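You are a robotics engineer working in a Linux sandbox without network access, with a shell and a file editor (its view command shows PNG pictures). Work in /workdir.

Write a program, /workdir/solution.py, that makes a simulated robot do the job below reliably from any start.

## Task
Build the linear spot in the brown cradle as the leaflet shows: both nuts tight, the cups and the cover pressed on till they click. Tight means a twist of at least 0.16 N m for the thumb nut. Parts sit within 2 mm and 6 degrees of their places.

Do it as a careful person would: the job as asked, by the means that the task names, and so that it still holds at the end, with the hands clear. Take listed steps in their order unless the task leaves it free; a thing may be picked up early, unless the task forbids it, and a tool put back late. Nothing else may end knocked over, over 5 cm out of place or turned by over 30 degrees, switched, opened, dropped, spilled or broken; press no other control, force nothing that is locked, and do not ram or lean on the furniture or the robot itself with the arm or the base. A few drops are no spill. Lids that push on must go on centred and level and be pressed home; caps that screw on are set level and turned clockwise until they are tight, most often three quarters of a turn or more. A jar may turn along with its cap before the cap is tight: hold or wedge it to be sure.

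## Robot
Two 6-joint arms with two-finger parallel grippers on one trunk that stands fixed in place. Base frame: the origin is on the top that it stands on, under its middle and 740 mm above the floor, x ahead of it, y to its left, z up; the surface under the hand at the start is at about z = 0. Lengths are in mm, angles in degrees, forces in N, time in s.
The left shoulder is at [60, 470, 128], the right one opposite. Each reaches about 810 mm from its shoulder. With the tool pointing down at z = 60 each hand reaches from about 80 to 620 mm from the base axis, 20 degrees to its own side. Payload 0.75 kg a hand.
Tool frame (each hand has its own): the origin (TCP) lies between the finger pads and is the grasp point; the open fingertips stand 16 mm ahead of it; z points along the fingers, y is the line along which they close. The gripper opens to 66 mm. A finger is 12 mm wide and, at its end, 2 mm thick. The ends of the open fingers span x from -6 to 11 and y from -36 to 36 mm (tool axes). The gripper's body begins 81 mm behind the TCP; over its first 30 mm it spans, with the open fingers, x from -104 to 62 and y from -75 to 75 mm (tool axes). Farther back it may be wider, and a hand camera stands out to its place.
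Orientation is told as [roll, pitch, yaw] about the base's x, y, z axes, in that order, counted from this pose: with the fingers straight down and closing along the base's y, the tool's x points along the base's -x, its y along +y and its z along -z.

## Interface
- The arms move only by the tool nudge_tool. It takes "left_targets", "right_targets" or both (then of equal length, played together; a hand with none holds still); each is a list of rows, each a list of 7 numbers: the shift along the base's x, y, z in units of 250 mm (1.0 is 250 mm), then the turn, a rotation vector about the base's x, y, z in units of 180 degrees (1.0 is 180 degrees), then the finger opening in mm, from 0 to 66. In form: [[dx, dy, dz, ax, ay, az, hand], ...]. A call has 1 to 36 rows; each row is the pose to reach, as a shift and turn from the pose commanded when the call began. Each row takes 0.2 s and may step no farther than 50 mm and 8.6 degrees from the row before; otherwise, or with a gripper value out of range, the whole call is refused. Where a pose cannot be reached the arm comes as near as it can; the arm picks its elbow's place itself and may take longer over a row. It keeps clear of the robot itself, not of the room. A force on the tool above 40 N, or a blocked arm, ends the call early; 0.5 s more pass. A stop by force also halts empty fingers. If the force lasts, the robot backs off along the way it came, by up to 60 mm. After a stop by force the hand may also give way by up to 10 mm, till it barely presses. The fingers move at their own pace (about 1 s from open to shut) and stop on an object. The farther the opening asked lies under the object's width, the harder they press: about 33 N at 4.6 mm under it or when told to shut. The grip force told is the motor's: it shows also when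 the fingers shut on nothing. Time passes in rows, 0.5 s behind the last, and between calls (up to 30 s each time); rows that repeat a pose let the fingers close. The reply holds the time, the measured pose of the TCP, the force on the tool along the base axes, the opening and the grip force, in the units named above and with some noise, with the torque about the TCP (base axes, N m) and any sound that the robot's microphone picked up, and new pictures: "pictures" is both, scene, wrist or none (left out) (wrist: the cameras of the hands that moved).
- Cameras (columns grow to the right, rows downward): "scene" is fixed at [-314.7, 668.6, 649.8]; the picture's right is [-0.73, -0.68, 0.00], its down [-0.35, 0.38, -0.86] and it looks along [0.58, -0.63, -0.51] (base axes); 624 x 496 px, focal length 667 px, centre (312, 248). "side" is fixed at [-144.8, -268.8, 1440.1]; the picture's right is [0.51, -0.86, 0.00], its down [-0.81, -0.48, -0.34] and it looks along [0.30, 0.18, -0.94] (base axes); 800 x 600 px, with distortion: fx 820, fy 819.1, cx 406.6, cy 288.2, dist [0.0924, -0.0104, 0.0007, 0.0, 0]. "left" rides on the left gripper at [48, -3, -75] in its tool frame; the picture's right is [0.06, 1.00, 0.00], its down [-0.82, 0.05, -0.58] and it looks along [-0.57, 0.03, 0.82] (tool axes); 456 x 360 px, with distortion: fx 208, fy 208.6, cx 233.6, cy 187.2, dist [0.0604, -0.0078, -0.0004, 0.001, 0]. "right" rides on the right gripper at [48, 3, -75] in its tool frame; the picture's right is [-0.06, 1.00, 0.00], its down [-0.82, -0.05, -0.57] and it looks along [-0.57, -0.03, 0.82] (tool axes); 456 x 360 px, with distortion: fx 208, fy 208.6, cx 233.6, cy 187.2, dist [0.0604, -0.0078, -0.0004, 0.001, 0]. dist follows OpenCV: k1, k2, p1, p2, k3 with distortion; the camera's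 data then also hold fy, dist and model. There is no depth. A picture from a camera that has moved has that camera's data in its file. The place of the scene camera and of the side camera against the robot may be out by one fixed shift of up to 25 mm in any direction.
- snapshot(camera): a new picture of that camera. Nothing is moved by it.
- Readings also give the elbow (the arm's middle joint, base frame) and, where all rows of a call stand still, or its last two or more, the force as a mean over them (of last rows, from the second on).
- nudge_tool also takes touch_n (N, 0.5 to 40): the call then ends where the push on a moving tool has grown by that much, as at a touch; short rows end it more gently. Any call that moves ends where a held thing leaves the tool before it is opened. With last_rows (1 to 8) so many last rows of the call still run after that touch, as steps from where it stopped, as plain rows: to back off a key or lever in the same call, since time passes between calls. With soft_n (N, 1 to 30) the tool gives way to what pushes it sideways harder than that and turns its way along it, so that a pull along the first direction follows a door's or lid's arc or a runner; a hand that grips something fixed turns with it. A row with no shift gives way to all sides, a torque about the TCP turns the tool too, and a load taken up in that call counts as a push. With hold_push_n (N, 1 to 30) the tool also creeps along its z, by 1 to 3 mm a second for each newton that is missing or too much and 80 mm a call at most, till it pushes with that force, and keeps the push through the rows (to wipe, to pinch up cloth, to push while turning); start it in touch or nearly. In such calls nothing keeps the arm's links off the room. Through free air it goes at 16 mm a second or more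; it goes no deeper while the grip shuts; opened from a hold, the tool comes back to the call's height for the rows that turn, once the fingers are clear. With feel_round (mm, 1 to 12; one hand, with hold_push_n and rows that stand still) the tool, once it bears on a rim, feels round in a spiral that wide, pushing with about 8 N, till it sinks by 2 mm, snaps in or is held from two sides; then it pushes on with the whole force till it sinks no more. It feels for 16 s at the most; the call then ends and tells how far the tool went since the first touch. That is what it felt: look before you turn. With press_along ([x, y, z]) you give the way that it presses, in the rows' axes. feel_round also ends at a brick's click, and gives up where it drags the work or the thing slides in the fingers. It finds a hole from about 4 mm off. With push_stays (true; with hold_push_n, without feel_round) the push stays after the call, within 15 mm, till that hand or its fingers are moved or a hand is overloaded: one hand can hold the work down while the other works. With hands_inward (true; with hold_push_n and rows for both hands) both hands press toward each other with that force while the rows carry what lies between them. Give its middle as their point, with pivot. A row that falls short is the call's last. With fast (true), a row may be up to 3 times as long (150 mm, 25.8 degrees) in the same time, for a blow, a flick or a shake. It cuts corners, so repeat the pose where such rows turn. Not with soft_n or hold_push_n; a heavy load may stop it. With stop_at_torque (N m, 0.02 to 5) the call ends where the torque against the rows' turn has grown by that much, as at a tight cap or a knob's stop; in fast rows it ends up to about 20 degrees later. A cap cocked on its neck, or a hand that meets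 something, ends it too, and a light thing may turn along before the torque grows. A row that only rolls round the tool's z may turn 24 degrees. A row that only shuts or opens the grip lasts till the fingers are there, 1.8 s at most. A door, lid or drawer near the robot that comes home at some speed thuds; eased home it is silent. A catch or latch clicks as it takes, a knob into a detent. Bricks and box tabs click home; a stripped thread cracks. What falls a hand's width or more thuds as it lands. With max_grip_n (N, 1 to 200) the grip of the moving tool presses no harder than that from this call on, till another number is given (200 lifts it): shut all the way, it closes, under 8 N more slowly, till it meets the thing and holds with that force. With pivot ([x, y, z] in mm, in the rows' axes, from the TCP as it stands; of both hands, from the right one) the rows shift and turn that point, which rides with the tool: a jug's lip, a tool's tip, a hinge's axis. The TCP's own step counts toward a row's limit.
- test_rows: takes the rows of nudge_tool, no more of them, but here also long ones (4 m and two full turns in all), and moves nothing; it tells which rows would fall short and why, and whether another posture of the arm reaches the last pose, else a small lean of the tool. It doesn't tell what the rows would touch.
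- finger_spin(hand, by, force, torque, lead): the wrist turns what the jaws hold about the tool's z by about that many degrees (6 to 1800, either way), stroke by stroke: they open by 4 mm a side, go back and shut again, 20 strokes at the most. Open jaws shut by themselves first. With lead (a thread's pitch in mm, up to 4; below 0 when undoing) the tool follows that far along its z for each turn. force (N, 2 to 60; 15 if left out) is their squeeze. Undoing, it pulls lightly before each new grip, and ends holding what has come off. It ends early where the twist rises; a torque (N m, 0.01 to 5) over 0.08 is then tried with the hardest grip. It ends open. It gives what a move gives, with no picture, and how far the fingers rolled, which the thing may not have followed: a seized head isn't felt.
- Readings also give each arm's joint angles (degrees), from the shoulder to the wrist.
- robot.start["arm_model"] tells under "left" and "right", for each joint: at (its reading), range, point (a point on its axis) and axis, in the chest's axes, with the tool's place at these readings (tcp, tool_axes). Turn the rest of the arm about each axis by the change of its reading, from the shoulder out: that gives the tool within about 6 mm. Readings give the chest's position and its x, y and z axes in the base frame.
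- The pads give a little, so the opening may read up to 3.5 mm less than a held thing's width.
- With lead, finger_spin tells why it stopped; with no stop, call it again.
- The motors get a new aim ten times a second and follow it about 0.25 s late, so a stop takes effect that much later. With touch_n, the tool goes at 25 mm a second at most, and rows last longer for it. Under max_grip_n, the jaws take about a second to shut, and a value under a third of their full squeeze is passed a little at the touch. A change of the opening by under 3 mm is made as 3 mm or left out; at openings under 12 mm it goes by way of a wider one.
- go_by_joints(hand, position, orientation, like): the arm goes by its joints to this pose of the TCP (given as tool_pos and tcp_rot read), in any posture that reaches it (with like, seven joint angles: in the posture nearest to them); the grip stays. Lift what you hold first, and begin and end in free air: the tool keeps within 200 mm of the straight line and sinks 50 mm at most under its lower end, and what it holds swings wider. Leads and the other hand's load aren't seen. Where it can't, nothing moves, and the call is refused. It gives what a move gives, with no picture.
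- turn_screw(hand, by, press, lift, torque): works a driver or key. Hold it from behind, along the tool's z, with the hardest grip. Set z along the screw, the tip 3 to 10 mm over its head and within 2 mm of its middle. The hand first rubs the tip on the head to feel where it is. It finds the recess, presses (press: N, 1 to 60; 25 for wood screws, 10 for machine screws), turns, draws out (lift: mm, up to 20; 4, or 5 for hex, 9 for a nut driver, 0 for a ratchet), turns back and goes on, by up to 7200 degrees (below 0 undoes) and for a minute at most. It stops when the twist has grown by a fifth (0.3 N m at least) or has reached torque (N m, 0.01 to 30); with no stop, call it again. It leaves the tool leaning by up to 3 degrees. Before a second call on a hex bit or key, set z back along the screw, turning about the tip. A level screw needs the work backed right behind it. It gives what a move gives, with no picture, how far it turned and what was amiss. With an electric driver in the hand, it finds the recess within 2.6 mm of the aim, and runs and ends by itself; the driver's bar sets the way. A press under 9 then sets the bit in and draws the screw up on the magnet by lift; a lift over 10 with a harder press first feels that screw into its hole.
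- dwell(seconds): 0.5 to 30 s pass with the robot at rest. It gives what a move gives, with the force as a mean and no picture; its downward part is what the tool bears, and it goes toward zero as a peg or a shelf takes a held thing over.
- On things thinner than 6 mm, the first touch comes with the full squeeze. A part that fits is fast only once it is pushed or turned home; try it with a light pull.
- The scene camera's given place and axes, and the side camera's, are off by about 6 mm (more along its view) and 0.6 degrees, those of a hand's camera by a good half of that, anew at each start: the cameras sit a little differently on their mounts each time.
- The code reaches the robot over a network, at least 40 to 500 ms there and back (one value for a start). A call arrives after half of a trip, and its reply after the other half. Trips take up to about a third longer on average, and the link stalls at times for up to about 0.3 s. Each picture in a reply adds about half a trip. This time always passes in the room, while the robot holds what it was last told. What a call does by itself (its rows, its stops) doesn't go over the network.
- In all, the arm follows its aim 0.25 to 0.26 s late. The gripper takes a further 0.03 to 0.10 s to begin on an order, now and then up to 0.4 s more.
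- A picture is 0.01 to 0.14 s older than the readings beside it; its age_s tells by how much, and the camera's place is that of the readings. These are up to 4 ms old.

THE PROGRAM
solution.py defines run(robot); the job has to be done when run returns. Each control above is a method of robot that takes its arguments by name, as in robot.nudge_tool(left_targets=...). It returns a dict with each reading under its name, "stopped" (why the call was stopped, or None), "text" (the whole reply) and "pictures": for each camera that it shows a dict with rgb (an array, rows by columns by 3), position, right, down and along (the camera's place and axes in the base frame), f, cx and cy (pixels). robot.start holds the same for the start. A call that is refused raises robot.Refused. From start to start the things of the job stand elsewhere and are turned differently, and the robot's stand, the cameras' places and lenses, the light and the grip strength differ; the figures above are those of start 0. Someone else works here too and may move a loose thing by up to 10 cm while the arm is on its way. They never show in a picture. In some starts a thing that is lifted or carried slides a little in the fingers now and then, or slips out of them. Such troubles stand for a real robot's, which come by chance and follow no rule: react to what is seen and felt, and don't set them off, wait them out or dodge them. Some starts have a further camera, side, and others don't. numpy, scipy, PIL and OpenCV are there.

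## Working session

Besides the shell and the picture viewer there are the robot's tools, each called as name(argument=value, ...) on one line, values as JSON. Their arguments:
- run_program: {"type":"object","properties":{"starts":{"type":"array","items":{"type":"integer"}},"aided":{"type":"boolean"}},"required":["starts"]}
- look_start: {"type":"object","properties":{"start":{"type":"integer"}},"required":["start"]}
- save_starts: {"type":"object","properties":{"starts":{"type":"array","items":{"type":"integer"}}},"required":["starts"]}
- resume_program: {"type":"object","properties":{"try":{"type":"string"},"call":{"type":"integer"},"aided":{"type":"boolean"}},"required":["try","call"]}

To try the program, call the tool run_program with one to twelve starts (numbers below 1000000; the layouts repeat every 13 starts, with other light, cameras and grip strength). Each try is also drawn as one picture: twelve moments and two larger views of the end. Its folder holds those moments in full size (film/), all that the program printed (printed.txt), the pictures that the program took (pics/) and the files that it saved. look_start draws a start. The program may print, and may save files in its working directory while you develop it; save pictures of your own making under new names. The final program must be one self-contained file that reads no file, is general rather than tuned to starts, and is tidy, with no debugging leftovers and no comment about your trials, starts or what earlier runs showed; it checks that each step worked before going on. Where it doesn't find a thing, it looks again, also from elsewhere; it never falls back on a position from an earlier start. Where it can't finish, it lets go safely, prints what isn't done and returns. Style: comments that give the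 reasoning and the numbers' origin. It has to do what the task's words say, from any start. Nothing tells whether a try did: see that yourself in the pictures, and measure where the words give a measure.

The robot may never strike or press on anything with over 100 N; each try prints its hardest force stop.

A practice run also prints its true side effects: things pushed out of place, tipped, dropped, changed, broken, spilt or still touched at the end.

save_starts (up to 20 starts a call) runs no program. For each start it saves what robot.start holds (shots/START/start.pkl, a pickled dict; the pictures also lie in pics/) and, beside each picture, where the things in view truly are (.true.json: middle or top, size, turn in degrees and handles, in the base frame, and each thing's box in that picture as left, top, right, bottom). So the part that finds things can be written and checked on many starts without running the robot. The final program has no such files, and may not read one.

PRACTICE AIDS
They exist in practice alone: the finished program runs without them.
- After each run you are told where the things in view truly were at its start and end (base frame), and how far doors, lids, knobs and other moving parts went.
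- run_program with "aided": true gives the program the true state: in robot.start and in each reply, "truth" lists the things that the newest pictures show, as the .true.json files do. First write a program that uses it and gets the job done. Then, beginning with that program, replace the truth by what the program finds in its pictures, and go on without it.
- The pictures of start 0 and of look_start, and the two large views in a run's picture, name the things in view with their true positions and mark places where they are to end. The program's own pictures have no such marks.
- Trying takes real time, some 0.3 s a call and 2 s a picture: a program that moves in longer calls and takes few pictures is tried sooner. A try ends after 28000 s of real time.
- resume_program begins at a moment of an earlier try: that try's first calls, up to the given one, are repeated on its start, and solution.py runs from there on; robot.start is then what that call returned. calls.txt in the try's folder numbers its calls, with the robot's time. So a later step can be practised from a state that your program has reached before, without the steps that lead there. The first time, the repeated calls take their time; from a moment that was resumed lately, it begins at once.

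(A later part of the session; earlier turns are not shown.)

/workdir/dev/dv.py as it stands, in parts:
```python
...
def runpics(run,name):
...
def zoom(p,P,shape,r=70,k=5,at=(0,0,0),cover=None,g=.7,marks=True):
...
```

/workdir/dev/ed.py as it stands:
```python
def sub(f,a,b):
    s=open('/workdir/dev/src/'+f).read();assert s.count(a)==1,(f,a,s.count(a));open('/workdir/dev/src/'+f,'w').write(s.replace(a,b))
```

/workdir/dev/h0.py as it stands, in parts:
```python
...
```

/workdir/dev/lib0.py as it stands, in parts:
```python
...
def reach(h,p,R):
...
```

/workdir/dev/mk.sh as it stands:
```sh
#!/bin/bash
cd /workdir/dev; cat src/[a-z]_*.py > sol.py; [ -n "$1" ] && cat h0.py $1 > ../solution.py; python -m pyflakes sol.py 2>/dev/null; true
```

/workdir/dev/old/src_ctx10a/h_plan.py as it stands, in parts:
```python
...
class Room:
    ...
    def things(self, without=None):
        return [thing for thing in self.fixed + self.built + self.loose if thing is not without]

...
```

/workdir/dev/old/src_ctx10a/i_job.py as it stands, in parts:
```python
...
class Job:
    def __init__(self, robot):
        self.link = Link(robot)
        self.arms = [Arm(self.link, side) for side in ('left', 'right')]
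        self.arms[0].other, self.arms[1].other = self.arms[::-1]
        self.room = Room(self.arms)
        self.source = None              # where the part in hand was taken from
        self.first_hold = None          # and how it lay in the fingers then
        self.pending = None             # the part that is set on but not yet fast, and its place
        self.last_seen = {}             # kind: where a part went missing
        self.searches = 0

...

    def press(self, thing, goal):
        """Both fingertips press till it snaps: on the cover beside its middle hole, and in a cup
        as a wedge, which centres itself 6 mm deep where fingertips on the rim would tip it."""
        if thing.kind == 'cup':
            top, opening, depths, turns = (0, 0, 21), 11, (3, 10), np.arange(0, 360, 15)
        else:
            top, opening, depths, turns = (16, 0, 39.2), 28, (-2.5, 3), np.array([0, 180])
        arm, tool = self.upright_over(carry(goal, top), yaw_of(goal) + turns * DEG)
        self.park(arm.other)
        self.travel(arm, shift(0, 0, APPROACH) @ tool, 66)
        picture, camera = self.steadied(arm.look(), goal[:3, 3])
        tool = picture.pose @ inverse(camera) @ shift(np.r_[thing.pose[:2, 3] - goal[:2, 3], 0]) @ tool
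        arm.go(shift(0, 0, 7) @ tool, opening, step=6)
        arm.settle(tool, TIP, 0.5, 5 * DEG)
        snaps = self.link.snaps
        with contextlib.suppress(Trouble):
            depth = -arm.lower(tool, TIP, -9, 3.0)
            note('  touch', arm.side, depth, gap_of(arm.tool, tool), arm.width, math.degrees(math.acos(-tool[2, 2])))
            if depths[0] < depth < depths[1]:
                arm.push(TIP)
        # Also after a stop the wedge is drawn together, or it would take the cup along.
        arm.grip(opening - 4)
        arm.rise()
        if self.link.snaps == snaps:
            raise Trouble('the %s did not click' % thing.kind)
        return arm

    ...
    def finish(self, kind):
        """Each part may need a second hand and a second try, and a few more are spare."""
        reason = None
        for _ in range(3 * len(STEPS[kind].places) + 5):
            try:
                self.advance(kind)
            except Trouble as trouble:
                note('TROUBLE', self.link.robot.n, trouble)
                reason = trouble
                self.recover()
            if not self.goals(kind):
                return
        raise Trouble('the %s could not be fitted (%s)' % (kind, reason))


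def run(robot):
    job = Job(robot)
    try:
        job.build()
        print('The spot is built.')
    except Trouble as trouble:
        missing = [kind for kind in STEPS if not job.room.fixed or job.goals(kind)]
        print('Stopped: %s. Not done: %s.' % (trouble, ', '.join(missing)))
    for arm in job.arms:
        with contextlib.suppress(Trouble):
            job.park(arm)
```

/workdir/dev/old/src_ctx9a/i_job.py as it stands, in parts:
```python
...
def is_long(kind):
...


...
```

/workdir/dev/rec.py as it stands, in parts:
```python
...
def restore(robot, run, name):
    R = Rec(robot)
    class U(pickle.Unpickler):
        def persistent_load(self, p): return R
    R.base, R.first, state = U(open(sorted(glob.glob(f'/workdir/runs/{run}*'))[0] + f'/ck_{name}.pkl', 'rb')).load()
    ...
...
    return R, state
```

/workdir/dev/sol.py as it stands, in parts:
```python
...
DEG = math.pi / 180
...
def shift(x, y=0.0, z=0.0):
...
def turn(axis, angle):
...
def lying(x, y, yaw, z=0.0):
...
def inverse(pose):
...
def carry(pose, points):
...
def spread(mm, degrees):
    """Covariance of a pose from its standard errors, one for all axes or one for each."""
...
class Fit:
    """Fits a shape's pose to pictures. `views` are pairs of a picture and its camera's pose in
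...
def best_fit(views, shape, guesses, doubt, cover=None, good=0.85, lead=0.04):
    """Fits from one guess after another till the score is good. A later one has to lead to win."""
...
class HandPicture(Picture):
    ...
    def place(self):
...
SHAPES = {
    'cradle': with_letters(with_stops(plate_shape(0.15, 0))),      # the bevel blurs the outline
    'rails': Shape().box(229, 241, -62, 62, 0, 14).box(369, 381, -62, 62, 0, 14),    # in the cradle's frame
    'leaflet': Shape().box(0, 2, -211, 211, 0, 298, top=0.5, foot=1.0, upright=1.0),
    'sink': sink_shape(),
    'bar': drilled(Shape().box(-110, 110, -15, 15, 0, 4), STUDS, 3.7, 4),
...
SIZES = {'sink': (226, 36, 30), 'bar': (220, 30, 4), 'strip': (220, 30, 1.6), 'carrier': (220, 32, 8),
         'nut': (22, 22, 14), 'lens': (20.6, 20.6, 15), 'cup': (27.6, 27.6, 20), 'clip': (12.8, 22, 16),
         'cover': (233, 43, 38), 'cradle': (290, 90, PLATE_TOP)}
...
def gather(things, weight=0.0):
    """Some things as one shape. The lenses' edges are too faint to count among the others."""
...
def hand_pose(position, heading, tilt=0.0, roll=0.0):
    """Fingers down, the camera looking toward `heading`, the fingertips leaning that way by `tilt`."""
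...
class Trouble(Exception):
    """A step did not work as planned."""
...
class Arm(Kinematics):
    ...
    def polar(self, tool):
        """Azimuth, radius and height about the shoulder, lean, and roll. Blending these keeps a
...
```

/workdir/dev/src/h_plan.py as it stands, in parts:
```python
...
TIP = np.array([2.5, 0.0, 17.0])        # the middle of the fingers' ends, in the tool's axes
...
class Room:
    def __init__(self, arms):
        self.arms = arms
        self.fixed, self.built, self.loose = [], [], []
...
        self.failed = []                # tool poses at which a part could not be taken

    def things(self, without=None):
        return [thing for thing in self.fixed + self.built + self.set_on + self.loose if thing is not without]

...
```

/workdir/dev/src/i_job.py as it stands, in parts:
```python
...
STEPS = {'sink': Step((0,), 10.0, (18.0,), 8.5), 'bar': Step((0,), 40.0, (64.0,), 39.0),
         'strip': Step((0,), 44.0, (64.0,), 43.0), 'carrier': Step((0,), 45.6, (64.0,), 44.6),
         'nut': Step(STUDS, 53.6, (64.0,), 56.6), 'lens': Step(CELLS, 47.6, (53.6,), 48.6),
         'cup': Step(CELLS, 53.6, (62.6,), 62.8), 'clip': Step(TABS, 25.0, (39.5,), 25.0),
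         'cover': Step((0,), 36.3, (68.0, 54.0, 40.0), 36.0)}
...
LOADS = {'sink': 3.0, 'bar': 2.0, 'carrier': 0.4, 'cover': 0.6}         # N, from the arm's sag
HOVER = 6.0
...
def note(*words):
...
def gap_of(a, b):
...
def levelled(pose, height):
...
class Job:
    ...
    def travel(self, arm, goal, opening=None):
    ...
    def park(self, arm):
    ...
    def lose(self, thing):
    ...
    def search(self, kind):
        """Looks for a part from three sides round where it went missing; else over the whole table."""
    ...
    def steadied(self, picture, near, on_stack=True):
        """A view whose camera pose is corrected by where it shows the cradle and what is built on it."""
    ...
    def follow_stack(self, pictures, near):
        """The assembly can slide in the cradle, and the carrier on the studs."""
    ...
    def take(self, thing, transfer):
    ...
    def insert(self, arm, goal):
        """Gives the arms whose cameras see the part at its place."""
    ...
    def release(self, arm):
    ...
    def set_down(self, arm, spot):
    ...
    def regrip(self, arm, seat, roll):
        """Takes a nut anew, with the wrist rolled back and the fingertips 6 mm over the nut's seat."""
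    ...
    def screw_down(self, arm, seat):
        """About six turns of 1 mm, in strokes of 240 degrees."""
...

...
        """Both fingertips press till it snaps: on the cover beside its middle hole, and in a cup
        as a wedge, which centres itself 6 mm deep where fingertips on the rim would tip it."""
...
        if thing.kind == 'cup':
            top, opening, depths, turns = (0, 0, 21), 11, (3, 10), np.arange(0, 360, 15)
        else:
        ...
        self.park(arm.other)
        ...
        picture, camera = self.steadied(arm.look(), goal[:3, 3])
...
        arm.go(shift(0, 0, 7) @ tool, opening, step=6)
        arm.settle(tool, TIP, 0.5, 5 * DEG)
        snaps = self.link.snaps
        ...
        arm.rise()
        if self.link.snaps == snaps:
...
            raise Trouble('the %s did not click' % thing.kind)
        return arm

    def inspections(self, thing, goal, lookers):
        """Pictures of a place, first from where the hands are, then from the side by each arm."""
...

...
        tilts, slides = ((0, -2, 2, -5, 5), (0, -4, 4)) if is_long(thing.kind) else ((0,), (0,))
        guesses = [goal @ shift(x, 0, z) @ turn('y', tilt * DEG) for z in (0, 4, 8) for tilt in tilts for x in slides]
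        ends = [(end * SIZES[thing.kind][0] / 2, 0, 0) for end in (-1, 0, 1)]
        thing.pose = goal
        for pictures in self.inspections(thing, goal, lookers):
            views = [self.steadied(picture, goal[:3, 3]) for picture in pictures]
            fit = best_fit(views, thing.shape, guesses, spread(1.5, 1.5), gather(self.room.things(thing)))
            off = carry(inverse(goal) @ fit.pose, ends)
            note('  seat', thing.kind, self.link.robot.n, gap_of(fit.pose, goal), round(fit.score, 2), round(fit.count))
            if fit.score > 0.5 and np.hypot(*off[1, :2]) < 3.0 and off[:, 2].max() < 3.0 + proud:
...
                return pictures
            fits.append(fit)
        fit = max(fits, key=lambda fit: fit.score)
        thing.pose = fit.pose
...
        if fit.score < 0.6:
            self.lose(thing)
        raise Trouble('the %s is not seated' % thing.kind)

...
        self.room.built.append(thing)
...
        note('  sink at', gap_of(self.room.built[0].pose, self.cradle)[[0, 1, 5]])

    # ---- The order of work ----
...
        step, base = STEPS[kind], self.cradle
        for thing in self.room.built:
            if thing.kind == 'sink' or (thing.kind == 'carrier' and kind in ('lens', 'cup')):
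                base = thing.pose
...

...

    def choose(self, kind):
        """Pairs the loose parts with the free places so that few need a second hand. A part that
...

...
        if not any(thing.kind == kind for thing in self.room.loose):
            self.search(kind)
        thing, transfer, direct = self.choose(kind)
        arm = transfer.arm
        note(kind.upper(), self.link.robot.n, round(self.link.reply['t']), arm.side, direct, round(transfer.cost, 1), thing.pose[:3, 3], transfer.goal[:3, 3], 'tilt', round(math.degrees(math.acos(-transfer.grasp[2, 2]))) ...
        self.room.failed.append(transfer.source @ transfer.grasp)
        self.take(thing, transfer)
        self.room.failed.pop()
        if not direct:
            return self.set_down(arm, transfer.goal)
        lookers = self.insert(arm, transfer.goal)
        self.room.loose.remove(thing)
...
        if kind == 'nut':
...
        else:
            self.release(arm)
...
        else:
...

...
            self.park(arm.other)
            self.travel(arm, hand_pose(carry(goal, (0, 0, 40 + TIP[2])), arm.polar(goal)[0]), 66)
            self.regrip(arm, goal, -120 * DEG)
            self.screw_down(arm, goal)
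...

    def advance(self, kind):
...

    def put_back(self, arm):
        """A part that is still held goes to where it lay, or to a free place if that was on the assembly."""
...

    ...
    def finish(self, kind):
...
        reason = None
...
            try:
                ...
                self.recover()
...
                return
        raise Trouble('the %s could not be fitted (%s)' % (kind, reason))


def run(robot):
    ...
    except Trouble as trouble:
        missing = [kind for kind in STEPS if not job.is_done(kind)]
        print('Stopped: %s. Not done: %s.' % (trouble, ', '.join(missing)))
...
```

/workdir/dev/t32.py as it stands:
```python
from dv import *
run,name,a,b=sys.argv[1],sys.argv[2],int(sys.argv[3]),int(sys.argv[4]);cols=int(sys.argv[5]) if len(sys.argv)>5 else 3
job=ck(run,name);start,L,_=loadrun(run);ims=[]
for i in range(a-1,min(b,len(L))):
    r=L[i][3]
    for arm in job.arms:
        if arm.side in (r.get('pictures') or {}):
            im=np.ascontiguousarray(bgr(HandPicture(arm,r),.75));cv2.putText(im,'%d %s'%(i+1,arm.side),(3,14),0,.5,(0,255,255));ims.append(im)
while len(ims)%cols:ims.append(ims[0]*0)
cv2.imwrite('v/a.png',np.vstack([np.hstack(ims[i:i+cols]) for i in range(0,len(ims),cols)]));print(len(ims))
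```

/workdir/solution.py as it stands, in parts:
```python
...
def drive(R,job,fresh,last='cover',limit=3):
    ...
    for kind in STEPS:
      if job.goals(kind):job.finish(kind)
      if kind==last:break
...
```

```bash
cd /workdir; grep -v "aligned\|refit\|in hand\|\[\]$" runs/051_start60/out.txt | cut -c1-260
```

```text
CHECKPOINT a 833
CUP 833 2090 right True 1.4 [ 319.13 -293.2     0.22] [381.84  13.23  53.6 ] tilt 21 9.0
  at grasp [-0.21 -0.04 -0.15  0.4   0.62 -0.16]
  measured [-1.35 -0.06 -0.26  0.14 -0.19  0.  ] 0.99 off [-0.33 -0.27  4.94  0.15 -0.28  0.05]
  settled 853 [ 0.14  0.82 -0.08]
  measured [-0.01 -0.02 -0.01  0.03 -0.03  0.  ] 0.96 off [-0.34 -0.29  4.93  0.18 -0.31  0.04]
  settled 861 [-0.21 -0.3  -0.07]
  lowered to 62.8 865 [-1.29  0.35 -1.69  0.47  0.28  0.06] [0.2, -2.0, -0.8]
  seat cup 870 [-0.03 -0.16  1.67  0.22 -0.73  0.02] 0.98 54
  seat cup 872 [-0.   -0.11  1.65  0.34 -0.68  0.02] 0.95 54
  sink at [   1.15   -0.12 -179.96]
CHECKPOINT b 872
next [381.65  47.02  53.6 ] right True
  at grasp [ 1.    1.29  0.28 -0.5   0.96  0.16]
  measured [-0.27 -0.13  0.11 -0.1  -0.12  0.  ] 0.92 off [ 1.21 -0.63  6.47 -0.44 -0.23  0.27]
  settled 890 [-0.22 -0.71 -0.3 ]
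  measured [ 0.03  0.02  0.05  0.02  0.01 -0.  ] 0.92 off [ 1.11 -0.59  6.52 -0.42 -0.21  0.26]
  settled 893 [-0.25 -0.22  0.05]
  lowered to 62.8 898 [-0.2   1.13 -0.84  0.48  0.34 -0.01] [-0.1, 0.0, -0.6]
CHECKPOINT c 898
  # 899 {'taken': ''}
ROUND 0 [0. 0.]
      T 900  [('sink', 380, 40, 37, -90), (' bar', 379, 41, 42, -90), ('trip', 380, 41, 45, -90), ('rier', 380, 40, 50, -90), ('lens', 380, 8, 55, 104), ('lens', 380, 41, 55, -129), ('lens', 380, 73, 55, 94), (' nut', 380, 138, 61, 147), (' cup', 380, 104, 64,
      T 901  [('rier', 380, 41, 50, -90), ('lens', 380, 41, 55, -130), (' cup', 380, 105, 64, 72), (' cup', 380, 41, 66, -160), (' cup', 380, 9, 65, 150)]
      T 902  [(' cup', 380, 41, 65, -160)]
      T 903  [(' bar', 380, 41, 42, -90), (' cup', 381, 41, 65, -160)]
      T 904  [('sink', 380, 41, 37, -90), ('lens', 381, 8, 55, 104), (' nut', 380, 139, 61, 147), (' cup', 381, 9, 65, 150)]
      T 906  [('sink', 380, 40, 37, -90), (' nut', 380, 138, 61, 147)]
  lowered to 52.6 906 [ 0.18 -0.49  1.98  0.7   0.42 -0.07] [0.1, 0.0, 0.8]
      T 907  [(' cup', 381, 42, 70, -160)]
ROUND 1 [ 0.26 -1.04]
      T 908  [('lens', 380, 40, 55, -130), (' cup', 380, 39, 68, -160)]
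      T 909  [('lens', 381, 40, 55, -130), (' cup', 381, 41, 66, -160)]
      T 910  [('lens', 380, 40, 55, -130), (' cup', 380, 41, 65, -160)]
      T 911  [(' cup', 381, 41, 65, -160)]
      T 913  [(' cup', 380, 41, 65, -160)]
      T 915  [(' cup', 381, 41, 65, -160)]
      T 916  [(' cup', 380, 41, 65, -160)]
  lowered to 52.6 916 [ 0.36 -0.07  1.78  0.14  0.77  0.07] [1.3, 1.5, 3.2]
      T 917  [('lens', 380, 41, 55, -130), (' cup', 379, 41, 69, -160)]
ROUND 2 [0.72 0.36]
      T 918  [(' cup', 380, 41, 69, -160)]
      T 919  [('rier', 381, 41, 50, -90), ('lens', 381, 41, 55, -129), (' cup', 381, 41, 65, -160)]
      T 922  [(' cup', 381, -23, 65, 55)]
      T 923  [('trip', 381, 41, 45, -90)]
  lowered to 52.6 925 [-0.13 -0.27  1.66  0.25  0.04  0.1 ] [-1.6, -3.5, 0.9]
      T 926  [('lens', 381, 41, 55, -130), (' cup', 380, 40, 70, -160)]
ROUND 3 [-0.43  0.46]
      T 927  [('lens', 380, 41, 55, -127), (' cup', 380, 42, 71, -160)]
      T 928  [('lens', 381, 41, 55, -125), (' cup', 380, 41, 66, -160)]
      T 929  [(' cup', 381, 41, 65, -161)]
      T 930  [(' cup', 381, 41, 65, -160)]
      T 932  [(' cup', 381, 41, 65, -161)]
      T 933  [(' cup', 381, 41, 65, -160)]
      T 934  [(' cup', 381, 41, 65, -161)]
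  lowered to 52.6 935 [-0.23 -1.14  1.67  1.47 -0.63 -0.15] [0.7, -0.5, 2.5]
      T 936  [('lens', 380, 41, 55, -127), (' cup', 379, 40, 68, -160)]
ROUND 4 [0.29 0.24]
      T 937  [(' cup', 380, 41, 69, -160)]
      T 938  [(' cup', 381, 41, 66, -160)]
      T 939  [('lens', 381, 41, 55, -127), (' cup', 381, 41, 65, -161)]
      T 942  [('sink', 380, 41, 37, -90), (' nut', 380, 139, 61, 147), (' cup', 381, 105, 64, 72)]
  lowered to 52.6 943 [-0.19 -0.57  1.75  0.47 -0.06 -0.  ] [0.3, 0.3, 2.4]
      T 944  [('sink', 380, 40, 37, -90), (' nut', 380, 138, 61, 147), (' cup', 381, 41, 71, -161)]
ROUND 5 [0.02 0.44]
      T 945  [('lens', 380, 41, 55, -127), (' cup', 380, 42, 71, -161)]
      T 946  [('trip', 380, 41, 45, -90), ('lens', 380, 41, 55, -125), (' cup', 380, 105, 64, 72), (' cup', 380, 40, 66, -160), (' cup', 380, -23, 65, 55), (' cup', 381, 8, 65, 150)]
      T 947  [(' cup', 381, 41, 65, -161), (' cup', 381, 9, 65, 150)]
      T 948  [(' cup', 381, -23, 65, 55)]
      T 949  [('sink', 380, 41, 37, -90), ('lens', 381, 41, 55, -125), (' nut', 380, 139, 61, 147)]
      T 950  [('sink', 380, 40, 37, -90), ('trip', 381, 41, 45, -90), (' nut', 380, 138, 61, 147)]
      T 951  [('sink', 380, 41, 37, -90), (' nut', 380, 139, 61, 147)]
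      T 952  [('sink', 380, 40, 37, -90), (' nut', 380, 138, 61, 147)]
  lowered to 52.6 952 [-0.18 -0.78  1.78  0.93 -0.38 -0.09] [2.5, 0.3, 1.7]
      T 953  [('lens', 380, 41, 55, -125), (' cup', 381, 42, 72, -161)]
ROUND 6 [-0.59 -0.13]
      T 954  [('lens', 381, 41, 55, -125), (' cup', 380, 42, 70, -161)]
      T 955  [(' bar', 380, 40, 42, -90), ('trip', 380, 40, 45, -90), ('rier', 380, 40, 50, -90), ('lens', 380, 8, 55, 85), ('lens', 380, 40, 55, -132), ('lens', 382, 72, 61, -134), (' cup', 380, 104, 64, 72), (' cup', 380, 40, 65, -161), (' cup', 380, -24, 65
      T 957  [('rier', 381, 40, 50, -90), (' cup', 381, 41, 65, -161)]
      T 958  [('lens', 382, 73, 61, -134)]
      T 959  [('lens', 381, 8, 55, 85)]
      T 960  [('lens', 380, 8, 55, 85), ('lens', 380, 41, 55, -132), (' cup', 380, 40, 65, -161)]
  lowered to 52.6 960 [-0.5  -0.54  1.8   1.22 -0.05 -0.01] [0.0, -0.8, 0.2]
      T 961  [(' cup', 380, 41, 69, -161)]
  # 962 {'taken': ''}
```

```bash
cd /workdir/dev; cat > /tmp/e.py <<'E'
from ed import sub
sub('h_plan.py','''        self.fixed, self.built, self.loose = [], [], []
''','''        self.fixed, self.built, self.loose = [], [], []
        self.set_on = []                # parts at their places that are not yet fast or checked
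''')
sub('h_plan.py','''self.fixed + self.built + self.loose if''','''self.fixed + self.built + self.set_on + self.loose if''')
sub('i_job.py','''        self.pending = None             # the part that is set on but not yet fast, and its place
''','')
sub('i_job.py','''    def press(self, thing, goal):
        """Both fingertips press till it snaps: on the cover beside its middle hole, and in a cup
        as a wedge, which centres itself 6 mm deep where fingertips on the rim would tip it."""
''','''    def press(self, thing):
        """Both fingertips press till it snaps: on the cover beside its middle hole, and in a cup
        as a wedge, which centres itself 6 mm deep where fingertips on the rim would tip it."""
        goal = self.place_of(thing)
''')
sub('i_job.py','''        tool = picture.pose @ inverse(camera) @ shift(np.r_[thing.pose[:2, 3] - goal[:2, 3], 0]) @ tool
''','''        seen = Fit([(picture, camera)], thing.shape, thing.pose, spread((1, 1, 0.2), 0.2),
                   cover=gather(self.room.things(thing))).pose
        note('  now at', gap_of(seen, thing.pose))
        tool = picture.pose @ inverse(camera) @ shift(np.r_[seen[:2, 3] - goal[:2, 3], 0]) @ tool
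''')
sub('i_job.py','''        if self.link.snaps == snaps:
            raise''','''        if self.link.snaps == snaps:
            self.check_seat(thing, [arm], 1.5)
            raise''')
s=open('src/i_job.py').read()
a=s.index('    def check_seat(');b=s.index('    def choose(')
s=s[:a]+'''    def check_seat(self, thing, lookers, proud=0.0):
        """Finds a part at its place, or up to so many mm over it. Heights are judged poorly from
        above, so only after the views from the side does it count as loose again."""
        goal, fits = self.place_of(thing), []
        tilts, slides = ((0, -2, 2, -5, 5), (0, -4, 4)) if is_long(thing.kind) else ((0,), (0,))
        guesses = [goal @ shift(x, 0, z) @ turn('y', tilt * DEG) for z in (0, 4, 8) for tilt in tilts for x in slides]
        ends = [(end * SIZES[thing.kind][0] / 2, 0, 0) for end in (-1, 0, 1)]
        thing.pose = goal
        for pictures in self.inspections(thing, goal, lookers):
            views = [self.steadied(picture, goal[:3, 3]) for picture in pictures]
            fit = best_fit(views, thing.shape, guesses, spread(1.5, 1.5), gather(self.room.things(thing)))
            off = carry(inverse(goal) @ fit.pose, ends)
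            note('  seat', thing.kind, self.link.robot.n, gap_of(fit.pose, goal), round(fit.score, 2), round(fit.count))
            if fit.score > 0.5 and np.hypot(*off[1, :2]) < 3.0 and off[:, 2].max() < 3.0 + proud:
                thing.pose = levelled(fit.pose, goal[2, 3] + min(proud, 1.5))
                return pictures
            fits.append(fit)
        fit = max(fits, key=lambda fit: fit.score)
        thing.pose = fit.pose
        self.room.set_on.remove(thing)
        self.room.loose.append(thing)
        if fit.score < 0.6:
            self.lose(thing)
        raise Trouble('the %s is not seated' % thing.kind)

    def accept(self, thing, lookers):
        pictures = self.check_seat(thing, lookers)
        self.room.set_on.remove(thing)
        self.room.built.append(thing)
        self.follow_stack(pictures, thing.pose[:3, 3])
        note('  sink at', gap_of(self.room.built[0].pose, self.cradle)[[0, 1, 5]])

    # ---- The order of work ----
    def places(self, kind):
        step, base = STEPS[kind], self.cradle
        for thing in self.room.built:
            if thing.kind == 'sink' or (thing.kind == 'carrier' and kind in ('lens', 'cup')):
                base = thing.pose
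        return [levelled(base, step.seat) @ lying(x, 0, math.pi * (x < 0)) for x in step.places]

    def place_of(self, thing):
        return min(self.places(thing.kind), key=lambda place: math.dist(place[:2, 3], thing.pose[:2, 3]))

    def goals(self, kind):
        """The places that are still free for a kind of part."""
        taken = [thing.pose[:2, 3] for thing in self.room.built + self.room.set_on if thing.kind == kind]
        return [goal for goal in self.places(kind) if all(math.dist(goal[:2, 3], place) > 12 for place in taken)]

    def is_done(self, kind):
        return sum(thing.kind == kind for thing in self.room.built) == len(STEPS[kind].places)

'''+s[b:]
a=s.index('    def advance(');b=s.index('    def put_back(')
s=s[:a]+'''    def bring(self, kind):
        """Sets one part on its place, or brings it within the other arm's reach."""
        if not any(thing.kind == kind for thing in self.room.loose):
            self.search(kind)
        thing, transfer, direct = self.choose(kind)
        arm = transfer.arm
        note(kind.upper(), self.link.robot.n, round(self.link.reply['t']), arm.side, direct, round(transfer.cost, 1), thing.pose[:3, 3], transfer.goal[:3, 3], 'tilt', round(math.degrees(math.acos(-transfer.grasp[2, 2]))), transfer.gap)
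        self.room.failed.append(transfer.source @ transfer.grasp)
        self.take(thing, transfer)
        self.room.failed.pop()
        if not direct:
            return self.set_down(arm, transfer.goal)
        lookers = self.insert(arm, transfer.goal)
        self.room.loose.remove(thing)
        self.room.set_on.append(thing)
        if kind == 'nut':
            thing.pose, arm.held, arm.load = transfer.goal, None, 0.0
            self.screw_down(arm, transfer.goal)
        else:
            self.release(arm)
        if kind in PRESSED:
            self.follow_stack(self.check_seat(thing, lookers, 1.5), thing.pose[:3, 3])
        else:
            self.accept(thing, lookers)

    def fasten(self, thing):
        """Presses a part home, or takes up one whose fitting was broken off."""
        goal = self.place_of(thing)
        arm = min(self.arms, key=lambda arm: math.dist(arm.shoulder, goal[:3, 3]))
        if thing.kind in PRESSED:
            arm = self.press(thing)
        elif thing.kind == 'nut':
            self.check_seat(thing, [arm], 7.0)
            self.park(arm.other)
            self.travel(arm, hand_pose(carry(goal, (0, 0, 40 + TIP[2])), arm.polar(goal)[0]), 66)
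            self.regrip(arm, goal, -120 * DEG)
            self.screw_down(arm, goal)
        self.accept(thing, [arm])

    def advance(self, kind):
        """All cups are set on before the first is pressed: a jolt could throw a bare lens out of its cell."""
        if self.goals(kind):
            self.bring(kind)
        else:
            self.fasten(self.room.set_on[0])

'''+s[b:]
open('src/i_job.py','w').write(s)
sub('i_job.py','''        """Each part may need a second hand and a second try, and a few more are spare."""
        reason = None
        for _ in range(3 * len(STEPS[kind].places) + 5):''','''        """Each part may need a second hand, a press and a second try, and a few more turns are spare."""
        reason = None
        for _ in range(4 * len(STEPS[kind].places) + 6):''')
sub('i_job.py','''            if not self.goals(kind):
                return
        raise Trouble('the %s could''','''            if self.is_done(kind):
                return
        raise Trouble('the %s could''')
sub('i_job.py','''if not job.room.fixed or job.goals(kind)]''','''if not job.is_done(kind)]''')
sub('i_job.py','''LOADS = {''','''PRESSED = ('cup', 'cover')           # they stand 1.5 mm proud till they snap
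LOADS = {''')
E
PYTHONPATH=. python /tmp/e.py; sed -i 's/      if job.goals(kind):job.finish(kind)/      if not job.is_done(kind):job.finish(kind)/' h0.py; sed -i 's/    return R, state/    if hasattr(state,"room") and not hasattr(state.room,"set_on"): state.room.set_on=[]\n    return R, state/' rec.py; ./mk.sh; sed -n '/^SINK/,$p' ../runs/046_start53/out.txt | grep -v aligned | cut -c1-200 | head -30; python t32.py 046_start53 116 105 130 3
```

```text
SINK 98 204 left True 0.0 [282.91 318.54   0.19] [374.6   37.47  10.  ] tilt 5 9.0
  refit sink [ 0.34 -0.32 -0.22 -0.47  0.16  0.12] 0.98 113
  refit sink [ 0.38 -0.01 -0.03 -0.2  -0.05  0.02] 0.95 112
  at grasp [ 0.82  0.18 -0.39  0.53  0.39 -0.16]
  in hand [ 0.39 -0.15  0.66 -0.48  0.38 -0.03] 0.91 103 35.5
  in hand [ 0.72 -0.34 -0.07 -0.85  0.14 -0.01] 0.9 103 35.5
STOP 113 sink stopped in row 6 (left hand): the held thing left the tool; the commanded pose is now the measured one
  # 113 {'stopped in row 6 (left hand)': 'the held thing left the tool; the commanded pose is now the measured one'}
   real 415 cpu 49
TROUBLE 113 stopped in row 6 (left hand): the held thing left the tool; the commanded pose is now the measured one
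CHECKPOINT 116 116
  found [(0.71, array([287.18, 315.73,  -5.69]))] near [330.01 231.74   0.  ]
SINK 122 281 left True 0.0 [287.18 315.73  -5.69] [374.6   37.47  10.  ] tilt 5 9.0
  refit sink [ 0.36 -0.94 -0.03 -0.11  0.05  0.17] 0.55 113
  refit sink [ 0.6   4.3   0.08 -0.05  0.06  0.05] 0.81 114
  at grasp [ 0.66  0.27  0.05  0.54  0.49 -0.05]
   real 446 cpu 51
TROUBLE 136 the fingers did not close on the sink
CHECKPOINT 138 138
  found [(0.63, array([273.73, 274.2 ,   1.4 ]))] near [290.43 314.62  -0.  ]
SINK 144 331 left True 2.5 [273.73 274.2    1.4 ] [374.6   37.47  10.  ] tilt 13 9.0
  refit sink [-1.67 -0.45 -0.71 -0.02  0.19 -0.08] 0.73 97
  refit sink [-0.41 -0.1  -0.31 -0.    0.08  0.02] 0.69 113
  at grasp [-1.23 -0.94 -4.54  0.1  -0.1  -0.13]
   real 475 cpu 54
TROUBLE 155 the fingers did not close on the sink
CHECKPOINT 157 157
  found [(0.75, array([278.88, 289.9 ,   1.71]))] near [272.96 276.33   0.  ]
SINK 163 377 left True 0.9 [278.88 289.9    1.71] [374.6   37.47  10.  ] tilt 5 9.0
  refit sink [-1.12 -0.05 -0.12 -0.01  0.05 -0.06] 0.59 107
9
```

View /workdir/dev/v/a.png

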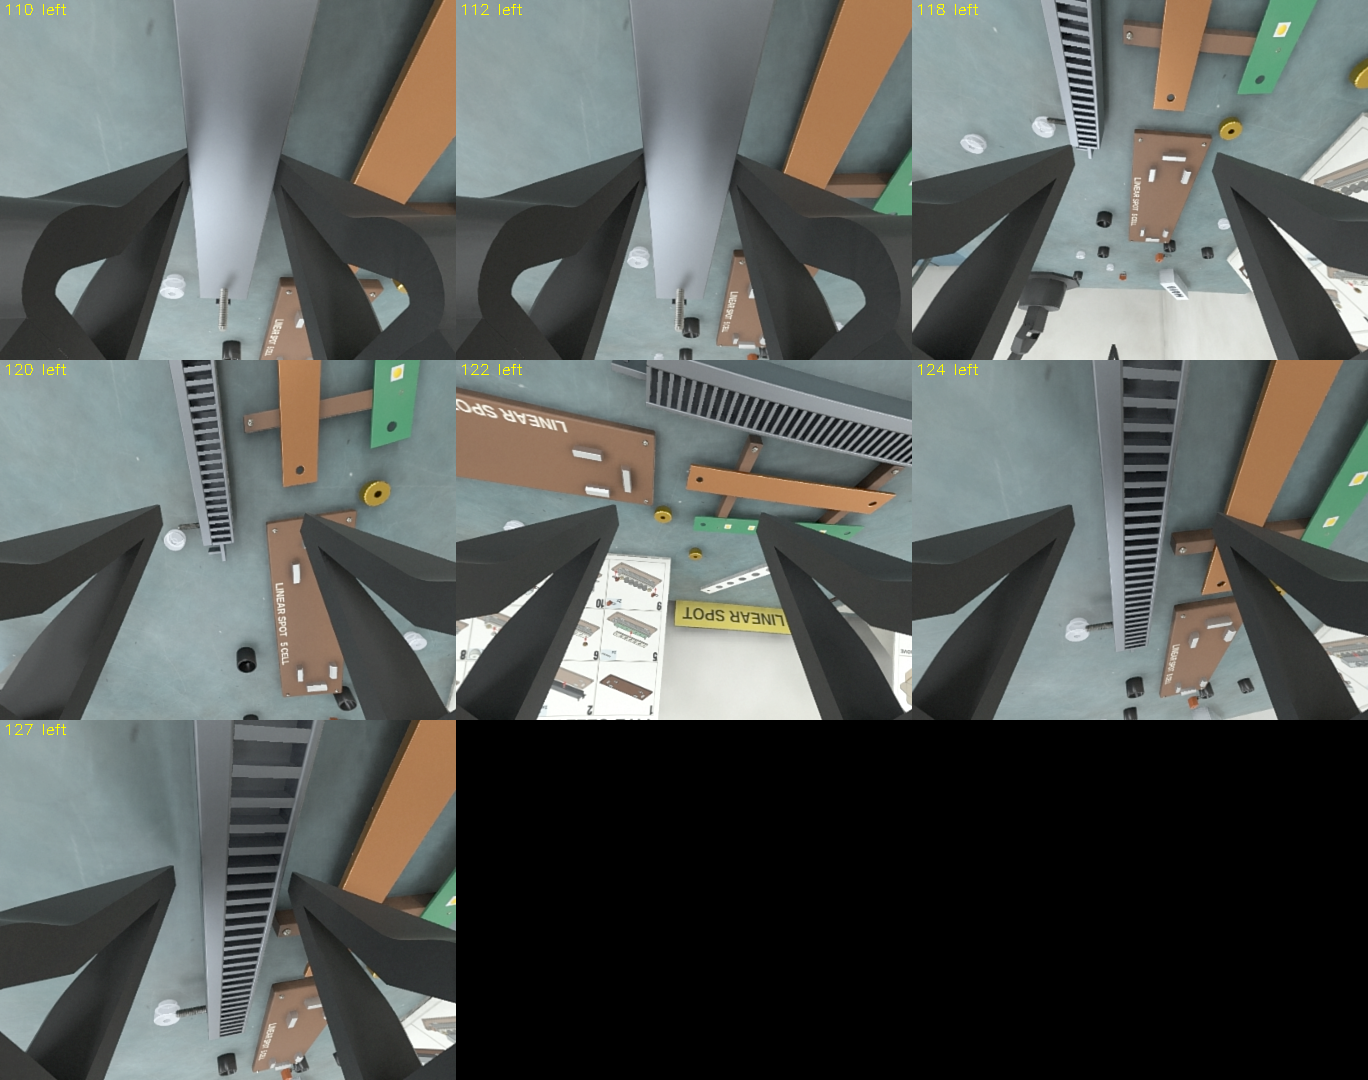

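```bash
cd /workdir/dev; sed -n '/^CHECKPOINT 469/,$p' ../runs/046_start59/out.txt | grep -v aligned | cut -c1-160 | head -8; cat > t37.py <<'E'
from dv import *
job,V,L=runpics('046_start59','469')
nut=[p for p in V if 470<=p.call<=490]
import re
txt=open('/workdir/runs/046_start59/out.txt').read().split('CHECKPOINT 469')[1]
xy=np.array(re.search(r'NUT.*?\[(.*?)\]',txt).group(1).split(),float);print(xy,[p.call for p in nut])
ims=[]
for p in nut[:6]:
    P=shift(xy[0],xy[1],0);d=np.linalg.norm(p.pose[:3,3]-xy);r=int(4000/d)
    im=cv2.resize(zoom(p,P,SHAPES['nut'],r,6,(0,0,7),marks=False),(440,330));cv2.putText(im,'%d %.0f'%(p.call,d),(3,14),0,.5,(0,255,255));ims.append(im)
cv2.imwrite('v/a.png',np.vstack([np.hstack(ims[:3]),np.hstack(ims[3:6])]))
E
python t37.py
```

```text
CHECKPOINT 469 469
  found [(0.89, array([207.21, -68.5 ,  -1.13]))] near [282.22 -11.51   0.  ]
NUT 476 1185 left True 4.8 [207.21 -68.5   -1.13] [378.81 136.7   53.6 ] tilt 0 9.0
  refit nut [-0.4  -0.16 -0.04  0.01  0.   -0.  ] 0.97 39
  refit nut [ 0.01  0.06  0.09  0.    0.12 -0.  ] 0.89 43
  at grasp [ 0.59 -0.04 -2.74 -0.43 -0.07 -0.03]
  in hand [-0.01 -0.07  0.06 -0.08  0.13  0.  ] 0.75 34 21.6
  in hand [-0.29 -0.02  0.37  0.    0.3  -0.  ] 0.67 34 21.4
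[207.21 -68.5   -1.13] [472, 474, 476, 479, 482]Traceback (most recent call last):
  File "/workdir/dev/t37.py", line 11, in <module>
    cv2.imwrite('v/a.png',np.vstack([np.hstack(ims[:3]),np.hstack(ims[3:6])]))
                          ~~~~~~~~~^^^^^^^^^^^^^^^^^^^^^^^^^^^^^^^^^^^^^^^^^^
    return _nx.concatenate(arrs, 0, dtype=dtype, casting=casting)
           ~~~~~~~~~~~~~~~^^^^^^^^^^^^^^^^^^^^^^^^^^^^^^^^^^^^^^^
ValueError: all the input array dimensions except for the concatenation axis must match exactly, but along dimension 1, the array at index 0 has size 1320 and the array at index 1 has size 880
```

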